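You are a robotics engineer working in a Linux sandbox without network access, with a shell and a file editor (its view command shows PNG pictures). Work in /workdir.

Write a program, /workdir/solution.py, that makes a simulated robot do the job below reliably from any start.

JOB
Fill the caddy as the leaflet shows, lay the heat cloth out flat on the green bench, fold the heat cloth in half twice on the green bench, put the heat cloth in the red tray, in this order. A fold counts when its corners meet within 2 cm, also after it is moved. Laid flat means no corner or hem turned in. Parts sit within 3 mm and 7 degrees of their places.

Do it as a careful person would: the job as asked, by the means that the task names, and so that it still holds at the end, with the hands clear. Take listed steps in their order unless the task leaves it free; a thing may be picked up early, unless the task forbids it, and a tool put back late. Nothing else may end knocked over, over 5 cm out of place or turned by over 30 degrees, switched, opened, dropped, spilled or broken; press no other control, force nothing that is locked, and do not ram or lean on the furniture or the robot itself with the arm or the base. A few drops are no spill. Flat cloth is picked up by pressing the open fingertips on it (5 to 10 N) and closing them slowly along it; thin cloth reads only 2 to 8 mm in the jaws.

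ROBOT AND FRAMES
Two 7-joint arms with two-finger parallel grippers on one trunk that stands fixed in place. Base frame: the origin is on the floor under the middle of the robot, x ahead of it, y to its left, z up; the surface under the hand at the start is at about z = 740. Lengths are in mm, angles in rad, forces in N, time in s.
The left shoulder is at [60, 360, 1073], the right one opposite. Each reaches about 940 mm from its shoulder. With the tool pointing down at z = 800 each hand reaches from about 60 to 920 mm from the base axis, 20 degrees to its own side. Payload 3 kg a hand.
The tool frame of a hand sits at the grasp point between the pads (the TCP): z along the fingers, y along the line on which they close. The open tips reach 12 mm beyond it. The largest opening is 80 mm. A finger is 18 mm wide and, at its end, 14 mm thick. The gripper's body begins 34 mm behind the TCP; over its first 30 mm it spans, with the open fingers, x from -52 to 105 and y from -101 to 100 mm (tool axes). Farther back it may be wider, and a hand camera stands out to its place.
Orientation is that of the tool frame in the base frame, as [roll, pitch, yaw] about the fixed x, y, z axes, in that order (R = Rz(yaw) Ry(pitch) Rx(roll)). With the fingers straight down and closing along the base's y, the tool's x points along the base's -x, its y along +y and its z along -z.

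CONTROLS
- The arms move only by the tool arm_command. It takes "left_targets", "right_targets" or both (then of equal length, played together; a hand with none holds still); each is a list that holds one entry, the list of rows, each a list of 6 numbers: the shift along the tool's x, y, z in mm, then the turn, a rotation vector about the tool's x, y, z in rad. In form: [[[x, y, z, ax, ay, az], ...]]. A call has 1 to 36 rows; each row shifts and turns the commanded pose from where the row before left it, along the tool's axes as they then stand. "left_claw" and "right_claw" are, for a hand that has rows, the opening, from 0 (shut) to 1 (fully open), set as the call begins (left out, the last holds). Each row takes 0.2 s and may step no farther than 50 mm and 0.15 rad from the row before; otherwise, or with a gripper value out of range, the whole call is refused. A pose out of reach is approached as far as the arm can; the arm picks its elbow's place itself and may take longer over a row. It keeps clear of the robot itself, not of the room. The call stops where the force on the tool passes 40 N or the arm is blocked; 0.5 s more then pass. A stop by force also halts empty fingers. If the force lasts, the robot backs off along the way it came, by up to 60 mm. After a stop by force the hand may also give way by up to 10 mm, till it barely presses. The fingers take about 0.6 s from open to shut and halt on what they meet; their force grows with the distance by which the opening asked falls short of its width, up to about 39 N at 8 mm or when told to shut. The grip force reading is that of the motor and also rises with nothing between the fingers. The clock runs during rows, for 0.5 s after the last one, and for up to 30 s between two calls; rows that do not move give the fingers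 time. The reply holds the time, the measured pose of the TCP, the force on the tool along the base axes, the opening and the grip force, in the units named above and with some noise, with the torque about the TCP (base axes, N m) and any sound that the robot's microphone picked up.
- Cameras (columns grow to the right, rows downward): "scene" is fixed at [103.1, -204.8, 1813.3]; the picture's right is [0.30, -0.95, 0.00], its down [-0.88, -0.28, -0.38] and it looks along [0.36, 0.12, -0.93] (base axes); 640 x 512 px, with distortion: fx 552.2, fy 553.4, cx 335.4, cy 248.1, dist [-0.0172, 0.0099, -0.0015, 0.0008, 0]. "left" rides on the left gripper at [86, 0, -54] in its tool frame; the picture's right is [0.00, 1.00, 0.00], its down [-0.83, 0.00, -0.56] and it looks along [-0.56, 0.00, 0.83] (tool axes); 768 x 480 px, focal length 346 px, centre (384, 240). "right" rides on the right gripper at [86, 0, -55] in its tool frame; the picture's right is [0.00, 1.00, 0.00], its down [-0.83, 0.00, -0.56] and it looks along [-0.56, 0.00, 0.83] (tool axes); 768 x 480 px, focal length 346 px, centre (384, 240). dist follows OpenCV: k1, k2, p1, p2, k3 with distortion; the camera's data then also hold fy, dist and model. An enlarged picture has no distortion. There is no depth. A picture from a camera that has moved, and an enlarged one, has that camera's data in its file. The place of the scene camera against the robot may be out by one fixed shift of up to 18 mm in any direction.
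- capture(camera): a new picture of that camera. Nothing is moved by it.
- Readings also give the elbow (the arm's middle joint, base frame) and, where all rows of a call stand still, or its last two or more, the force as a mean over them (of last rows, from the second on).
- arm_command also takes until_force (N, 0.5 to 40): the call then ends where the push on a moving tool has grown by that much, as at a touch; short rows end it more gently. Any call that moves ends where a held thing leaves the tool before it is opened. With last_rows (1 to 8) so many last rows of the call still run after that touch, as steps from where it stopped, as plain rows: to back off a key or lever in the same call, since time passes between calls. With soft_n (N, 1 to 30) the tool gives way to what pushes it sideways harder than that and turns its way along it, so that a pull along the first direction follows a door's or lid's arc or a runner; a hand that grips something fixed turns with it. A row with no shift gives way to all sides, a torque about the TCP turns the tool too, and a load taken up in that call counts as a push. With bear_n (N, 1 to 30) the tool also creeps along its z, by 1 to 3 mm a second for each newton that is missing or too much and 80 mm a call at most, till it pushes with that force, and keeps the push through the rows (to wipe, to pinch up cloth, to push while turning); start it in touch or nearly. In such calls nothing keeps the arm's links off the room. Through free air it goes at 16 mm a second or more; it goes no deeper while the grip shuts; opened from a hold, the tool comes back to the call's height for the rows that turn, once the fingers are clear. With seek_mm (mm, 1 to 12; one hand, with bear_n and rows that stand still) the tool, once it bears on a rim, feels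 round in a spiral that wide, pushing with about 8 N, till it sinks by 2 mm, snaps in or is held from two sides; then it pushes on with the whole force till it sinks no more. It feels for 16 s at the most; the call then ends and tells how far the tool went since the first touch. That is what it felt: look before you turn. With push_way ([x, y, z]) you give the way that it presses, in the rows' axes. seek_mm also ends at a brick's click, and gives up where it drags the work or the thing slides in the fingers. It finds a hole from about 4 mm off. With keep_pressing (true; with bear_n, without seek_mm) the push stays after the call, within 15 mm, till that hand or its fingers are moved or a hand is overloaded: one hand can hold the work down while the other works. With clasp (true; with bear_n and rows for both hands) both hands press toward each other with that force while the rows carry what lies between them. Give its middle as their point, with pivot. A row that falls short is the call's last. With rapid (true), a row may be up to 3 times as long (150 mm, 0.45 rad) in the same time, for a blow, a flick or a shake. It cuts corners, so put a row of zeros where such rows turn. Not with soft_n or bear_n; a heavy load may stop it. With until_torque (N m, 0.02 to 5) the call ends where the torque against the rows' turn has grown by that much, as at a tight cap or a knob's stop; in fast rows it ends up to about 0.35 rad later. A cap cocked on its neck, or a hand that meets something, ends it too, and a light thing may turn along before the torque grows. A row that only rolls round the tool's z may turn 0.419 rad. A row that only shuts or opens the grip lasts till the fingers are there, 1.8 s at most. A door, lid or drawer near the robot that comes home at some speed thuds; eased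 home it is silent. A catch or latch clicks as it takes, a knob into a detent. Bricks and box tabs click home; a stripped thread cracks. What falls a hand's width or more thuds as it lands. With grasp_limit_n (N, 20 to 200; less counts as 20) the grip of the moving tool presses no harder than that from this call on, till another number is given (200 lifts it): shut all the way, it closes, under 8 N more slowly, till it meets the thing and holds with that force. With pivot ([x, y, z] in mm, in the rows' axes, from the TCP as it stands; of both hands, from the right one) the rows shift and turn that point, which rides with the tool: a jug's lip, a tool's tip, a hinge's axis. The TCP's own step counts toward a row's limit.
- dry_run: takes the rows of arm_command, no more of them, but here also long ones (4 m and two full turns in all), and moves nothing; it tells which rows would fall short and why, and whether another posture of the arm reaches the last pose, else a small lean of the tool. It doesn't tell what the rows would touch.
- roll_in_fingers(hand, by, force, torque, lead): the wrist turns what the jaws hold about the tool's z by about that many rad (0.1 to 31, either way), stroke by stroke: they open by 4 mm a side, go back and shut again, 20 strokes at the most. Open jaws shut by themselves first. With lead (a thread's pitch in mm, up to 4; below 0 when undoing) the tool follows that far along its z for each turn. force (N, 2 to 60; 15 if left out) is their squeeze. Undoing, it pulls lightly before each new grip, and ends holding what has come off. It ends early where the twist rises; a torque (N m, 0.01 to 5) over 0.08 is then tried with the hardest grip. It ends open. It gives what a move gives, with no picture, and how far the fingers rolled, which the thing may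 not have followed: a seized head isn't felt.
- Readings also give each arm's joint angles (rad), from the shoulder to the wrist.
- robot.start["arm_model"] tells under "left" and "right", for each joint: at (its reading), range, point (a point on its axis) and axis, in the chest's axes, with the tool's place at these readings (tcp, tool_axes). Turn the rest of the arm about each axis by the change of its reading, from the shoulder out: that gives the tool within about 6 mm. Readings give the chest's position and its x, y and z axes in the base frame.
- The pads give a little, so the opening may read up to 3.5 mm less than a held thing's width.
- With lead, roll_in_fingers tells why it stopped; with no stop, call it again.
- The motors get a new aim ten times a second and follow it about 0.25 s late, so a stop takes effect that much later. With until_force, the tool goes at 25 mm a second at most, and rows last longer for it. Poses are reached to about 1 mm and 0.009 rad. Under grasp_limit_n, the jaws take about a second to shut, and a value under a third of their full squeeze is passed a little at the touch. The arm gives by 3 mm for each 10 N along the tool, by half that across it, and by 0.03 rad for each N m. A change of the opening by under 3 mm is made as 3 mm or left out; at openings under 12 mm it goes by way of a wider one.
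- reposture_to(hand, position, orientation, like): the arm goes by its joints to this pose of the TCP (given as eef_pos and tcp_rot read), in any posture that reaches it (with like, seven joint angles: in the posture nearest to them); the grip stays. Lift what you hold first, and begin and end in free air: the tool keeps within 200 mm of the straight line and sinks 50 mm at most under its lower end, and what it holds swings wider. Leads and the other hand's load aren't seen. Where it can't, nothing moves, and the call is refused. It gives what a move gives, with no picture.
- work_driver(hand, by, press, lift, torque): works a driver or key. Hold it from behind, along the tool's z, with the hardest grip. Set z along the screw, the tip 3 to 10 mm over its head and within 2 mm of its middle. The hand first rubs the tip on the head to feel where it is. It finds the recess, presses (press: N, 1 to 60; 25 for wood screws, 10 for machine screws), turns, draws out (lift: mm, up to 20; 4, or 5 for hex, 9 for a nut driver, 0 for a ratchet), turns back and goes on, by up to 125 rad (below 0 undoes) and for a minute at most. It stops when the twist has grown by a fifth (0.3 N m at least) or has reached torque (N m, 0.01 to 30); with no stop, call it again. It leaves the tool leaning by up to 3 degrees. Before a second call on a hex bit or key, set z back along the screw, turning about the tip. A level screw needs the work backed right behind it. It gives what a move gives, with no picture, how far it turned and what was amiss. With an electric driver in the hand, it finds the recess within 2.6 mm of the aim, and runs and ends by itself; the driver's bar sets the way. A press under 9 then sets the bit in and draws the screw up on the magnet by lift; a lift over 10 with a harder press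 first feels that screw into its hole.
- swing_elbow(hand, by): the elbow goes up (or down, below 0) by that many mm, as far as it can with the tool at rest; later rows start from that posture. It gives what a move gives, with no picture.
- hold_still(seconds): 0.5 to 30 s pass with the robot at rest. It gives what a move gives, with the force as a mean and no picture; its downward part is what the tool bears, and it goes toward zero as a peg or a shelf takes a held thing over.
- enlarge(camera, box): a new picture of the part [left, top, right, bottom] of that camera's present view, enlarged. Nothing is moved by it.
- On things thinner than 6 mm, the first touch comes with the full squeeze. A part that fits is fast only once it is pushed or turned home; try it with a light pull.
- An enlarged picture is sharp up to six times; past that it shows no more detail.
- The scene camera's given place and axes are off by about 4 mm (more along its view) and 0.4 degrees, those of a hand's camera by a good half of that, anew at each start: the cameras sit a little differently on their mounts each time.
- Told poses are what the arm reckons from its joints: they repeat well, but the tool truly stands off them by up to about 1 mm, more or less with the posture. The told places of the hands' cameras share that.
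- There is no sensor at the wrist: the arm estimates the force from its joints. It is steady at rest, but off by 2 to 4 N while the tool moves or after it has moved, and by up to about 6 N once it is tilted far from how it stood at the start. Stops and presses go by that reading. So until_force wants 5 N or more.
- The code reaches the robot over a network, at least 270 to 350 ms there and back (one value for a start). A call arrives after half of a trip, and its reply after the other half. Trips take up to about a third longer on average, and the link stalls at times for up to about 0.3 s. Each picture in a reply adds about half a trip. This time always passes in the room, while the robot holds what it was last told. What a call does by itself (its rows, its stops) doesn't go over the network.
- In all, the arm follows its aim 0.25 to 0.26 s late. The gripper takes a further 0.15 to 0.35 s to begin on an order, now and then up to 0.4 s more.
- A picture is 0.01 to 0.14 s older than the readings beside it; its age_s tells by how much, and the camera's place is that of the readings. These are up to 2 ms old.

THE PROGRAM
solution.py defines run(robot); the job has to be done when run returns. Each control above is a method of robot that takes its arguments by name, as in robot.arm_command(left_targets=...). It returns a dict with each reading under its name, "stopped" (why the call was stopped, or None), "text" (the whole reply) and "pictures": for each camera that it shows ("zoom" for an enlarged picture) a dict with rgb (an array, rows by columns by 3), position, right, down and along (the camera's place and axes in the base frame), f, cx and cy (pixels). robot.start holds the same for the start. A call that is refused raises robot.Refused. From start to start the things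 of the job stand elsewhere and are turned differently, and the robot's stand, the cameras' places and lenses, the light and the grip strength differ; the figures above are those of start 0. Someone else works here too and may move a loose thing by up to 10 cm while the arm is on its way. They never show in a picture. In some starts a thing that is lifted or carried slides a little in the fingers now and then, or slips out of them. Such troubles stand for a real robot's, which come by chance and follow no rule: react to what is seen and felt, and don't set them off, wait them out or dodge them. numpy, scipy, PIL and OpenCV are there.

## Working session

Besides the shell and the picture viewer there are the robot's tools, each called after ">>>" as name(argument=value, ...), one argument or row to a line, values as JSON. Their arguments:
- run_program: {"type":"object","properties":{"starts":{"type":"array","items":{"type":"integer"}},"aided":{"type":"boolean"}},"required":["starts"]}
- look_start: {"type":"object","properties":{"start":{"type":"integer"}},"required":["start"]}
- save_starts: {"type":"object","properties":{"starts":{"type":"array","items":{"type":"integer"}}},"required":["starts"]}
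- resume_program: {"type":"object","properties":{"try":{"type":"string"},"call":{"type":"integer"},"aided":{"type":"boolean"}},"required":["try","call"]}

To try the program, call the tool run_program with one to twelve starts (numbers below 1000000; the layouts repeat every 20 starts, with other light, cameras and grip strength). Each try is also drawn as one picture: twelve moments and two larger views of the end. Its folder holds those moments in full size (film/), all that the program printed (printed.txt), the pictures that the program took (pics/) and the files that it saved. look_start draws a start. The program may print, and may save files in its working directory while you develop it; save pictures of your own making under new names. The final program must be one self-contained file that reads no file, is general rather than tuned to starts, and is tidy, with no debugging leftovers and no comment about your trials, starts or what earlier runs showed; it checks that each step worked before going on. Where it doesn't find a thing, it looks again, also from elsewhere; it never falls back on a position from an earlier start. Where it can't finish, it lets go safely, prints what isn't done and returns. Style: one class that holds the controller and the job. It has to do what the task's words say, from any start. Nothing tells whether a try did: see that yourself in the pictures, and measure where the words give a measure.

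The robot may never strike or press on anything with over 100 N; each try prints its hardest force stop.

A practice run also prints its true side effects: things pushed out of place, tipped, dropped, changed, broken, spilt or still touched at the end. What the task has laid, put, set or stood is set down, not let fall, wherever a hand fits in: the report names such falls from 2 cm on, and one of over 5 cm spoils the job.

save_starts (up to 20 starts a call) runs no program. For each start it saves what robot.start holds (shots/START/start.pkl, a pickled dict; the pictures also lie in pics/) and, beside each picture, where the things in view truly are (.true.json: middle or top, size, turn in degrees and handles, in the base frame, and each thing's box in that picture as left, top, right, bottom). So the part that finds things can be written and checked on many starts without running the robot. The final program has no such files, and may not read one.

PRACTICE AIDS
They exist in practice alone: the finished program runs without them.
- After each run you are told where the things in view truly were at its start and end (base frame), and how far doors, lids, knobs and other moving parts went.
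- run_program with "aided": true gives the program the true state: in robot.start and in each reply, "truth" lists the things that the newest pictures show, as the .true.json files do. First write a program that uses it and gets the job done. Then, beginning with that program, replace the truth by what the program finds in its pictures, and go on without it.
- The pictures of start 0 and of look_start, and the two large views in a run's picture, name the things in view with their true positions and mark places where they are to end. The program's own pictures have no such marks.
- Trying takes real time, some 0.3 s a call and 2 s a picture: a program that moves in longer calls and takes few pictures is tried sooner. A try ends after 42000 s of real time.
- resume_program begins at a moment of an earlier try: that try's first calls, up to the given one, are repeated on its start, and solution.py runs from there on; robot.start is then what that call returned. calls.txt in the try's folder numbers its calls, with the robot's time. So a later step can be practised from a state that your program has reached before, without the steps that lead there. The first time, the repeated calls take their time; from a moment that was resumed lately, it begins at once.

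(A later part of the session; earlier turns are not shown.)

```bash
cd /workdir && cat src/50_caddy.py dev/hooks.py dev/run_caddy.py dev/run_drop.py dev/V.py; cat src/00*.py
```

```text
    # ------------------------------------------------------------ filling the caddy

    def survey(self, shift=0.0):
        """Views of the whole work area, with the bench, the leaflet and the caddy found in them."""
        self.reach('right', tool_pose((400, -450), 1100), 1060)
        views = [self.look_from('left', (x - shift / 2, y + shift), 1230, pitch) for x, y, pitch in (
            (450, -20, 34), (450, 250, 34), (450, 520, 34), (570, 540, 15), (570, 300, 15), (570, 60, 15))]
        self.cameras['left'].cast = colour_cast(views)
        for view in views:
            view.cast = self.cameras['left'].cast
        self.bench = find_bench(views)
        self.leaflet = find_leaflet(views)
        self.caddy, _ = find_caddy(views, (220, -250), (900, 720))
        cells = grid((200, -300), (900, 700), 10).reshape(-1, 2)
        self.covered = cells[blend(views, 'bench', at(cells, BENCH))[0] < 0.3]
        return views

    def calibrate_camera(self):
        """Use the caddy as a target, to learn how the left camera truly sits on its mount."""
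        views = []
        for yaw, side, height in ((0, -90, 1040), (0, 50, 930), (-90, 0, 930), (-180, 0, 930)):
            self.reach('left', tool_pose(placed((-25, side), (*self.caddy[:2], yaw)), height, yaw), 930, opening=80)
            views.append(self.look('left', at(self.caddy, CADDY_TOP), 90))
        fit = calibrate(views, self.caddy)
        if fit is None:
            return None
        self.cameras['left'].error, self.caddy = fit
        return dot_colours(views, self.caddy)

    def find_loose(self, views, names):
        """Find the named parts on the bench."""
        cells = grid((200, -400), (900, 720), 2.5).reshape(-1, 2)
        cells = cells[(gap(self.bench, cells) < 0) & (gap(box(self.leaflet, (0, -210), (193, 210)), cells) > 8)
                      & (gap(box(self.caddy, np.negative(CADDY_HALF), CADDY_HALF), cells) > 8)]
        for view in views:
            mount(view, self.cameras['left'].error)
        self.loose = [Record(name=name, pose=pose) for name in dict.fromkeys(names)
                      for pose, score in find_parts(views, name, cells, names.count(name)) if score > 0.28]

    def hole_pose(self, hole):
        return np.append(placed(hole, self.caddy), self.caddy[2])

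    def fill_caddy(self):
        """Tubes by the dots at their holes, then the candles, the block and the glue."""
        for shift in (0, 50, -50):
            views = self.survey(shift)
            colours = self.calibrate_camera()
            if colours:
                break
        else:
            raise Unfinished('the caddy was not found')
        places = dict(zip(colours, TUBE_HOLES))
        waiting = [Record(name=name, hole=hole) for name, hole in zip(
            TUBE_COLOURS + ('candle', 'candle', 'block', 'glue'),
            [places[colour] for colour in TUBE_COLOURS] + CANDLE_HOLES + [BLOCK_HOLE, GLUE_HOLE])]
        self.find_loose(views, [slot.name for slot in waiting])
        while waiting:
            for attempt in range(6):
                if self.seat_part(waiting[0]):
                    break
                self.find_loose(self.survey(40 * (attempt % 3 - 1)), [slot.name for slot in waiting])
            else:
                raise Unfinished(f'the {waiting[0].name} part could not be put in the caddy')
            self.seated.append(waiting.pop(0))

    def seat_part(self, slot):
        """Take a part to its hole, by way of a free spot on the bench if one grip will not do."""
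        parts = [part for part in self.loose if part.name == slot.name]
        if not parts:
            return False
        part = max(parts, key=lambda part: clearance(tool_pose(part.pose, 810), 30, self.obstacles(part))[0])
        plan = self.plan_transfer(part, self.hole_pose(slot.hole), HOLE_FLOOR)
        if plan is None:
            spot = self.free_spot()
            plan = self.plan_transfer(part, spot, BENCH)
            if not (plan and self.pick_part(part, plan) and self.stand_part(part, plan.place, spot)):
                return False
            plan = self.plan_transfer(part, self.hole_pose(slot.hole), HOLE_FLOOR)
        if not (plan and self.pick_part(part, plan)):
            return False
        if self.insert_part(part, plan, slot.hole):
            return True
        if self.holds(part):
            self.stand_part(part, self.pose('left'), self.free_spot())
        return False

    def free_spot(self):
        """A pose on the bench, in easy reach and clear of everything, turned as the caddy is."""
        cells = grid((250, -200), (750, 700), 20).reshape(-1, 2)
        cells = cells[np.abs(norm(cells - SHOULDERS['left'][:2]) - 480) < 100]
        room = np.minimum(KDTree(np.vstack([self.obstacles()[:, :2], self.covered])).query(cells)[0],
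                          -gap(self.bench, cells))
        return np.append(cells[(np.minimum(room, 120) - 0.05 * norm(cells - self.caddy[:2])).argmax()], self.caddy[2])

    def plan_transfer(self, part, goal, floor):
        """The best way to take a part to a goal that the arm can follow, or None."""
        for plan in plan_transfers(part.name, part.pose, goal, floor, self.obstacles(part)):
            path = np.vstack([self.way('left', self.pose('left'), plan.pick, 930),
                              self.way('left', plan.pick, plan.place, plan.carry)])
            if self.can_follow({'left': path}):
                return plan
        return None

    def pick_part(self, part, plan):
        """Look closely at a part and grip it. Notes where its foot then is in the tool's frame."""
        kind = PARTS[part.name]
        opening = 2 * kind.radius + 14
        above = raised(plan.pick, max(895, BENCH + kind.height + 65))
        for stand in (above, within_reach('left', above[None] + (0, 0, 30, np.sign(-40 - above[3]) * 50, 0, 0))[0]):
            self.reach('left', stand, 930, opening)
            pose, sure = fit_part(self.look('left', at(part.pose, BENCH + kind.height / 2), 70), part.name, part.pose)
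            self.note('fit', part.name, pose, sure)
            if sure > 0.5:
                break
        else:
            return False
        yaw = plan.pick[3] + (wrap(pose[2] - plan.pick[3], 90) if kind.square else 0)
        grip = tool_pose(pose[:2] + heading(yaw) * plan.shift, plan.pick[2], yaw, plan.pick[4])
        if not (self.move({'left': raised(grip, above[2] - 10)}) and self.move({'left': grip}, step=25, rest=1)):
            return False
        self.grip(['left'], 0)
        if not self.holds(part):
            self.grip(['left'], opening)
            return False
        tcp, turn = self.tool('left')
        part.foot = turn.inv().apply(at(pose, BENCH) - tcp) * (1, 0, 1)
        self.loose = [other for other in self.loose if other is not part]
        return True

    def holds(self, part):
        return abs(self.width('left') - 2 * PARTS[part.name].radius + 1) < 3

    def foot(self, part):
        """Where the foot of the held part is."""
        tcp, turn = self.tool('left')
        return tcp + turn.apply(part.foot)

    def carry(self, part, place, height, pose):
        """Bring the held part over a place. False if it is no longer in the fingers."""
        goal = pose_with(part.foot, at(place, height), pose)
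        self.travel('left', goal, goal[2] - height + CARRY)
        return self.holds(part) and norm(self.pose('left')[:3] - goal[:3]) < 12

    def lower(self, part, place, height, pose):
        """Lower the foot of the held part toward a place and height, till it touches."""
        self.move({'left': pose_with(part.foot, at(place, height), pose)}, step=5, until_force=6)
        self.note('depth', self.foot(part)[2], self.force('left'), self.width('left'))

    def let_go(self):
        self.grip(['left'], self.width('left') + 5)
        self.move({'left': raised(self.pose('left'), 930)}, step=30)

    def stand_part(self, part, pose, spot):
        """Stand the held part on the bench."""
        if not self.carry(part, spot, BENCH + 25, pose):
            return False
        self.lower(part, spot, BENCH - 10, pose)
        self.let_go()
        part.pose = spot
        self.loose.append(part)
        return True

    def refit_caddy(self, part):
        """Measure the caddy again, with a part in the hand. False if it was not where it had been."""
        def view_of(half):
            view = self.look('left', at(self.caddy, CADDY_TOP), half)
            hide(view, self.foot(part) + list(product((-17, 17), (-17, 17), (-15, PARTS[part.name].height))))
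            return view

        view = view_of(100)
        for slot in self.seated:
            hide(view, part_points(slot.name, self.hole_pose(slot.hole), HOLE_FLOOR))
        pose, share = fit_outline([view], caddy_outline, self.caddy, (6, 4, 2, 1.2), True)
        self.note('caddy', pose - self.caddy, share)
        if share > 0.55:
            self.caddy = pose
            return True
        self.move({'left': within_reach('left', raised([self.pose('left')], 1120))}, rest=1)
        self.caddy, _ = find_caddy([view_of(500)], self.caddy[:2] - 240, self.caddy[:2] + 240)
        return False

    def insert_part(self, part, plan, hole):
        """Carry the held part over its hole, aim, and lower it till it stands in it."""
        planned = self.caddy[2]
        for _ in range(3):
            back = heading(plan.place[3]) * min(plan.place[4], 0) * 4  # keeps the caddy in view
            if not self.carry(part, self.hole_pose(hole)[:2] + back, CARRY, plan.place):
                return False
            if self.refit_caddy(part):
                break
        else:
            return False
        pose = plan.place + (0, 0, 0, wrap(self.caddy[2] - planned), 0, 0)
        place = self.hole_pose(hole)
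        if not (self.move({'left': [pose_with(part.foot, at(place, height), pose)
                                    for height in (CARRY, CADDY_TOP + 30)]}, step=30)
                and self.move({'left': pose_with(part.foot, at(place, CADDY_TOP + 18), pose)}, step=6, rest=1)):
            return False
        for seek in (3, 6, 0):
            self.lower(part, place, HOLE_FLOOR + (plan.drop or -5), pose)
            if not self.holds(part) or self.foot(part)[2] < CADDY_TOP - 6:
                self.let_go()
                return self.is_seated(part.name, hole)
            if seek:
                down = orientation(pose).inv().apply(-UP).tolist()
                self.grip(['left'], 0, rows=3, bear_n=8, seek_mm=seek, push_way=down)
                place = self.foot(part)
        return False

    def is_seated(self, name, hole):
        """Whether the hand's camera, from where it is, shows the part standing on the hole's floor."""
        pose = self.hole_pose(hole)
        view = self.look('left', at(pose, HOLE_FLOOR + PARTS[name].height / 2), 80)
        fit, sure = fit_part(view, name, pose, HOLE_FLOOR)
        self.note('seated', name, fit - pose, sure)
        return True


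# ---- dev hooks (not in the final file)
import os, pickle, time, traceback
np.set_printoptions(precision=2, suppress=True, linewidth=200)
def _note(self, *a):
    with open('log.txt', 'a') as f: f.write(f"[{self.readings['t']:.0f}] " + ' '.join(str(np.round(x, 2) if isinstance(x, (float, np.floating)) else x) for x in a).replace('array', '').replace('np.float64', '') + '\n')
Job.note = _note
def _trace(name, show=lambda s, r, a: ''):
    f = getattr(Job, name)
    def g(self, *a, **k):
        r = f(self, *a, **k); t = show(self, r, a)
        if t is not None: self.note(name, t)
        return r
    setattr(Job, name, g)
def _odd(s, r, a):
    extra = [l for l in s.readings['text'].split('\n') if not l.startswith(('t:', 'left_', 'right_', 'stops so far', 'chest', 'left joints', 'right joints'))]
    if r is False and 'as much as was asked' not in str(extra): return (extra, [(h, s.pose(h).round(), np.atleast_2d(a[0][h])[-1].round()) for h in a[0]])
_trace('move', _odd)
_trace('can_follow', lambda s, r, a: None if r else 'no')
_trace('reset_posture')
_look = Job.look
def _keep(self, hand, *a, **k):
    v = _look(self, hand, *a, **k); self.nv = getattr(self, 'nv', 0) + 1
    os.makedirs('views', exist_ok=True)
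    pickle.dump(dict(png=cv2.imencode('.png', v.rgb.astype(np.uint8))[1], hand=hand, told=v.told, focal=v.focal, centre=v.centre, cast=v.cast, err=self.cameras[hand].error,
                     pose=self.pose(hand), poses={h: self.pose(h) for h in SHOULDERS}, width=self.width(hand), t=self.readings['t'], truth=getattr(self.robot, 'last_truth', None),
                     known={k: getattr(self, k, None) for k in ('caddy', 'leaflet', 'bench', 'tray')}), open(f'views/{self.nv:03d}.pkl', 'wb'))
    return v
Job.look = _keep
class Spy:
    def __init__(s, robot): s.r = robot; s.last_truth = None; s.Refused = robot.Refused; s.start = robot.start
    def __getattr__(s, n):
        f = getattr(s.r, n)
        def g(**k):
            r = f(**k)
            if n in ('capture', 'enlarge') and r.get('truth') is not None: s.last_truth = r['truth']
            return r
        return g
_trace('plan_transfer', lambda s, r, a: f"{a[0].name} {a[0].pose} " + (f"pick {r.pick[3:5]} place {r.place[3]:.0f} g{r.carry-CARRY:.0f} s{r.shift} d{r.drop} room {np.array(r.room)}" if r else 'NONE'))
_trace('pick_part', lambda s, r, a: f"{r} w{s.width('left')}")
_trace('insert_part', lambda s, r, a: None if r else 'FAILED')
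_trace('survey'); _trace('calibrate_camera', lambda s, r, a: (r, s.cameras['left'].error, s.caddy)); _trace('find_loose', lambda s, r, a: [(p.name, p.pose.round()) for p in s.loose])
def run(robot):
    job = Job(Spy(robot))
    try:
        job.fill_caddy()
        job.look_from('left', job.caddy[:2] - (60, 0), 1080); job.look('left', at(job.caddy, 800), 110)
    except Unfinished as e: print('UNFINISHED', e)
    job.note('end')
def run(robot):
    job = Job(Spy(robot)); rng = np.random.default_rng(len(os.getcwd()) + int(os.getcwd().split('start')[-1]))
    views = job.survey(); job.calibrate_camera(); job.find_loose(views, list(TUBE_COLOURS) + ['candle', 'candle', 'block', 'glue'])
    for name in ('red', 'black', 'green', 'blue', 'candle', 'block', 'glue'):
        part = [p for p in job.loose if p.name == name][0]
        plan = job.plan_transfer(part, part.pose, BENCH)
        if plan and job.pick_part(part, plan):
            job.move({'left': job.pose('left') + (0, 0, 45, 0, 0, 0)}, step=20)
            job.move({'left': job.pose('left') + (0, 0, 0, 0, rng.choice([-1, 1]) * 12, 0)})
            job.grip(['left'], 50, rows=3); job.move({'left': raised(job.pose('left'), 930)})
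    job.note('dropped', job.nv); views = job.survey(); T = {}
    for n in range(job.nv - 5, job.nv + 1):
        for t in pickle.load(open(f'views/{n:03d}.pkl', 'rb'))['truth']:
            if t['name'].split()[-1] in ('tube', 'candle', 'block', 'bottle'): T[t['name'], tuple(np.round(t['centre'], -1))] = t
    for t in T.values():
        job.note(t)
        if t['tilt'] > 20 and t['centre'][2] > 700:
            c = np.array(t['centre']); yaw = bearing(c - SHOULDERS['left'])
            pose = tool_pose(c, 1080, yaw, 34); pose[:3] -= orientation(pose).apply(job.cameras['left'].offset)
            job.travel('left', within_reach('left', pose[None])[0], 1000, 80); job.look('left', c, 110); job.note('closeup', job.nv, t['name'])
import sys,glob,pickle,time,os
sys.path.insert(0,'/workdir/dev')
for _f in sorted(glob.glob('/workdir/src/[123]*.py')): exec(open(_f).read())
np.set_printoptions(precision=2,suppress=True,linewidth=200)
def rundir(r): return sorted(glob.glob(f'/workdir/runs/{r}'))[-1] if glob.glob(f'/workdir/runs/{r}') else sorted(glob.glob(f'/workdir/runs/{r}*'))[-1]
def vload(r,n):
    d=pickle.load(open(f'{rundir(r)}/views/{n:03d}.pkl','rb')); p,A=d['told']
    v=make_view(dict(rgb=cv2.imdecode(d['png'],1),position=p,right=A[:,0],down=A[:,1],along=A[:,2],f=d['focal'],cx=d['centre'][0]+.5,cy=d['centre'][1]+.5),(d['pose'][:3],orientation(d['pose'])),d['width'])
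    v.cast=d['cast']; mount(v,d['err']); v.d=d; v.n=n; return v
def nviews(r): return len(glob.glob(f'{rundir(r)}/views/*.pkl'))
def sheet(ims,cols,W,name='/workdir/v/m.png'):
    ims=[cv2.resize(np.clip(i,0,255).astype(np.uint8),(W,int(i.shape[0]*W/i.shape[1])),interpolation=cv2.INTER_AREA) for i in ims]; H=max(i.shape[0] for i in ims)
    M=np.zeros((H*((len(ims)+cols-1)//cols),W*cols,3),np.uint8)
    for k,i in enumerate(ims): M[k//cols*H:k//cols*H+i.shape[0],k%cols*W:(k%cols+1)*W]=i if i.ndim==3 else i[...,None]
    cv2.imwrite(name,M[:,:,::-1])
def dots(im,px,col=(255,255,0),r=1):
    for p in np.reshape(px,(-1,2)): cv2.circle(im,(int(round(p[0])),int(round(p[1]))),r,col,-1)
    return im
def label(im,t,s=0.9):
    im=np.ascontiguousarray(np.clip(im,0,255).astype(np.uint8)); cv2.putText(im,str(t),(5,int(28*s)),0,s,(255,255,0),2); return im
if __name__=='__main__':
    r=sys.argv[1]; ns=eval(f'list(range(1,{nviews(r)}+1))[{sys.argv[2]}]') if ':' in sys.argv[2] else [int(a) for a in sys.argv[2:]]
    V=[vload(r,n) for n in ns]; sheet([label(v.rgb,f"{v.n} t{v.d['t']:.0f}") for v in V],int(os.environ.get('C',3)),int(os.environ.get('W',480)))cat: 'src/00*.py': No such file or directory
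```

```bash
cd /workdir && cat dev/lib.py dev/tlying.py; ls runs
```

```text
import time, numpy as np, cv2
from scipy.spatial.transform import Rotation as Rot
np.set_printoptions(precision=1, suppress=True, linewidth=200)
DOWN=Rot.from_euler('xyz',[np.pi,0,np.pi])
def ori(yaw=0.,pitch=0.,roll=0.):
    """yaw about base z (deg); pitch about tool y (+34 makes camera look straight down)"""
    return Rot.from_euler('z',yaw,degrees=True)*DOWN*Rot.from_euler('y',pitch,degrees=True)*Rot.from_euler('x',roll,degrees=True)
class C:
    def __init__(s,robot):
        s.robot=robot; s.r=robot.start; s.cmd={}
        if 'left_eef_pos' not in s.r: s.r=robot.hold_still(seconds=0.5)
        s.sync()
    def pose(s,h): return np.array(s.r[h+'_eef_pos']), Rot.from_euler('xyz',s.r[h+'_tcp_rot'])
    def sync(s,hs=('left','right')):
        for h in hs: s.cmd[h]=s.pose(h)
    def play(s,paths,claw=None,**k):
        """paths: hand -> list of (p,R)"""
        n=len(next(iter(paths.values())))
        for a in range(0,n,36):
            args={}
            for h,P in paths.items():
                p,R=s.cmd[h]; rows=[]
                for q,Q in P[a:a+36]:
                    rows.append([float(x) for x in np.r_[R.inv().apply(q-p),(R.inv()*Q).as_rotvec()]]); p,R=q,Q
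                args[h+'_targets']=[rows]; s.cmd[h]=(p,R)
                if claw and h in claw and a==0: args[h+'_claw']=float(np.clip(claw[h]/80,0,1))
            s.r=s.robot.arm_command(**args,**k)
            extra=[l for l in s.r['text'].split('\n') if not l.startswith(('t:','left_','right_','stops so far','chest','left joints','right joints'))]
            if extra and 'as much as was asked' not in extra[0]: print('   >>',extra)
            if s.r['stopped'] or 'bear_n' in k or any(np.linalg.norm(s.pose(h)[0]-s.cmd[h][0])>8 for h in paths):
                if not s.r['stopped'] and 'bear_n' not in k: print('   short',[(s.pose(h)[0],s.cmd[h][0]) for h in paths])
                s.sync(paths); return False
        return True
    def go(s,step=45,ang=0.14,claw=None,n=None,opts={},**goals):
        """goals: hand=(p,R) or list of them"""
        G={h:([g] if isinstance(g,tuple) else g) for h,g in goals.items()}
        paths={h:[] for h in G}; cur={h:s.cmd[h] for h in G}
        for i in range(max(len(g) for g in G.values())):
            seg={}
            for h in G:
                q,Q=G[h][min(i,len(G[h])-1)]
                q=cur[h][0] if q is None else np.array(q,float); Q=cur[h][1] if Q is None else Q
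                seg[h]=(cur[h][0],cur[h][1],q-cur[h][0],(cur[h][1].inv()*Q).as_rotvec()); cur[h]=(q,Q)
            m=n or int(max(1,*[np.ceil(max(np.linalg.norm(d)/step,np.linalg.norm(v)/ang)-1e-6) for _,_,d,v in seg.values()]))
            for h,(p,R,d,v) in seg.items():
                paths[h]+=[(p+d*j/m,R*Rot.from_rotvec(v*j/m)) for j in range(1,m+1)]
        return s.play(paths,claw,**opts)
    def grip(s,n=4,opts={},**w):
        return s.play({h:[s.cmd[h]]*n for h in w},w,**opts)
    def st(s,tag=''):
        print(f"{tag} t={s.r['t']}",*[f"{h[0]}:{np.array(s.r[h+'_eef_pos'])} F{np.array(s.r[h+'_wrist_force'])} w{s.r[h+'_gripper_width']} g{s.r[h+'_finger_force']}" for h in('left','right')])
    def cap(s,c,box=None):
        q=s.robot.capture(camera=c) if box is None else s.robot.enlarge(camera=c,box=[int(b) for b in box])
        s.truth=q.get('truth'); return q['pictures'][c if box is None else 'zoom']
    def cloth(s):
        for t in s.truth or []:
            if t['name']=='heat cloth':
                print('   cloth',{k:v for k,v in t.items() if k not in('name','corners')}); return t
    def zoomat(s,P,half=250,c='scene'):
        cam=s.scene if hasattr(s,'scene') else None
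        if cam is None: cam=s.scene=s.cap('scene')
        u=project(cam,np.array(P,float)); d=np.dot(np.array(P)-cam['position'],cam['along']); r=half*cam['f']/d
        return s.cap('scene',[max(0,u[0]-r*1.25),max(0,u[1]-r),min(640,u[0]+r*1.25),min(512,u[1]+r)])
def project(cam,P):
    d=np.asarray(P,float)-cam['position']; z=d@cam['along']
    return np.stack([cam['cx']+cam['f']*(d@cam['right'])/z,cam['cy']+cam.get('fy',cam['f'])*(d@cam['down'])/z],-1)
def campose(pos,yaw=0,pitch=34):
    R=ori(yaw,pitch); return (np.array(pos,float)-R.apply([86,0,-54]),R)
def pinch(c,h,P,yaw,w=35,pic=False):
    c.go(**{h:[(None,None),([P[0],P[1],max(850,c.cmd[h][0][2]-100)],ori(yaw)),([P[0],P[1],765],None)]},claw={h:w})
    c.go(**{h:([P[0],P[1],745],None)},step=5,opts=dict(until_force=6))
    if pic: c.cap(h)
    c.grip(**{h:0},n=6,opts=dict(bear_n=7)); c.st('pinched')
    if pic: c.cap(h)
def shake(c,hs,v,k=2):
    P={h:[] for h in hs}
    for h in hs:
        p,R=c.cmd[h]
        for i in range(k): P[h]+=[(p+np.array(v),R),(p,R)]
        P[h]+=[(p,R)]*3
    c.play(P,rapid=True)
def pinch(c,h,P,yaw,w=40,pic=False,F=7,roll=0,pitch=0,hi=850):
    c.go(**{h:[([P[0],P[1],hi],ori(yaw,pitch,roll)),([P[0],P[1],762],None)]},claw={h:w})
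    c.go(**{h:([P[0],P[1],745],None)},step=5,opts=dict(until_force=6))
    if pic: c.cap(h)
    c.grip(**{h:13},n=2,opts=dict(bear_n=F)); 
    c.grip(**{h:0},n=1); print('pinched',c.r['t'],np.array(c.r[h+'_eef_pos']),np.array(c.r[h+'_wrist_force']),'w',c.r[h+'_gripper_width'],'g',c.r[h+'_finger_force'])
    if pic: c.cap(h)
    p,R=c.cmd[h]; c.cmd[h]=(p-[0,0,3],R)
    return c.r[h+'_gripper_width']
import json,glob
def load(f):
    f=sorted(glob.glob(f))[-1]
    cam={k:(np.array(v) if isinstance(v,list) else v) for k,v in json.load(open(f[:-4]+'.json')).items()}
    cam['rgb']=cv2.imread(f)[:,:,::-1].copy(); return cam
def ray(cam,u,v): return cam['along']+cam['right']*(u-cam['cx'])/cam['f']+cam['down']*(v-cam['cy'])/cam.get('fy',cam['f'])
def hit(cam,u,v,val,ax=2):
    d=ray(cam,u,v); return cam['position']+d*(val-cam['position'][ax])/d[ax]
def pinch(c,h,P,yaw,w=40,pic=False,F=7,roll=0,pitch=0,hi=850,z0=760):
    c.go(**{h:[([P[0],P[1],hi],ori(yaw,pitch,roll)),([P[0],P[1],z0],None)]},claw={h:w})
    c.go(**{h:([P[0],P[1],745],None)},step=4,opts=dict(until_force=5))
    if pic: c.cap(h)
    c.grip(**{h:13},n=2,opts=dict(bear_n=F)); 
    c.grip(**{h:0},n=3); print('pinched',c.r['t'],np.array(c.r[h+'_eef_pos']),np.array(c.r[h+'_wrist_force']),'w',c.r[h+'_gripper_width'],'g',c.r[h+'_finger_force'])
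    if pic: c.cap(h)
    p,R=c.cmd[h]; c.cmd[h]=(p-[0,0,2.5],R)
    return c.r[h+'_gripper_width']
def home(c,h,p,yaw=0):
    c.r=c.robot.reposture_to(hand=h,position=list(p),orientation=list(ori(yaw).as_euler('xyz')),like=[0.1,0,0.1,2.2,0,1,0.2]); c.sync([h])
exec(open('/workdir/dev/V.py').read().split("if __name__")[0])
NAME={'short candle':'candle','candle block':'block','glue bottle':'glue',**{c+' stringer tube':c for c in TUBE_COLOURS}}
ims=[]
for s in (40,41,47,56):
    r=f'032_start{s}'; log=open(rundir(r)+'/log.txt').read().split('\n'); n0=int([l for l in log if 'dropped' in l][0].split()[-1])
    S=[vload(r,n) for n in range(n0+1,n0+7)]; S0=[vload(r,n) for n in range(1,7)]; C=vload(r,n0+7)
    for v in S+S0: v.cast=C.cast; mount(v,C.d['err'])
    out=[]
    for i,l in enumerate(log):
        if 'closeup' not in l: continue
        t=eval(log[i-1].split('] ',1)[1]); n=NAME[t['name']]; c=np.array(t['centre'][:2])
        K=C.d['known']; G=grid((200,-400),(900,720),3.); ok=(gap(K['bench'],G)<10)&(gap(box(K['leaflet'],(0,-210),(193,210)),G)>0)&(gap(box(K['caddy'],(-85,-55),(85,55)),G)>0); p,q=find_lying(S,n,G,ok); q0=find_lying(S0,n,G,ok)[1]
        up=find_parts(S,n,grid(c-70,c+70,2.5).reshape(-1,2))
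        v=vload(r,int(l.split()[2])); p2,q2=find_lying([v],n,grid(c-100,c+100,1.5)); p2=top_forward(v,n,p2)
        out.append(f"{n} e{norm(p[:2]-c):.0f} {q:.2f}/{q0:.2f}/up{up[0][1] if up else 0:.2f} close e{norm(p2[:2]-c):.0f} {q2:.2f}")
        L=PARTS[n].band[1]/2; im=label(v.rgb,''); dots(im,project(v,at(placed(ring(np.array([L,PARTS[n].radius]),32,True)[0],p2),750)),r=2); dots(im,project(v,at(placed([[L,0]],p2),750)),(255,0,255),7); ims.append(im[80:400,224:544])
    print(s,*out,sep='\n   ')
sheet(ims,9,180)
002_start0
003_start10
004_start10
005_start10
006_start10
007_start10
008_start10
009_start10
010_start10
011_start10
012_start10
013_start10
014_start10
015_start10
016_start10
017_start10
018_start10
019_start10
020_start10
021_start10
022_start10
023_start10
024_start10
025_start2
026_start0
027_start0
027_start1
027_start2
027_start3
028_start24
028_start25
028_start27
028_start29
028_start30
028_start32
028_start34
028_start37
028_start39
029_start0
029_start3
030_start0
030_start3
031_start1
031_start11
031_start12
031_start13
031_start2
031_start3
031_start4
031_start5
031_start6
031_start7
031_start8
031_start9
032_start40
032_start41
032_start47
032_start56
```

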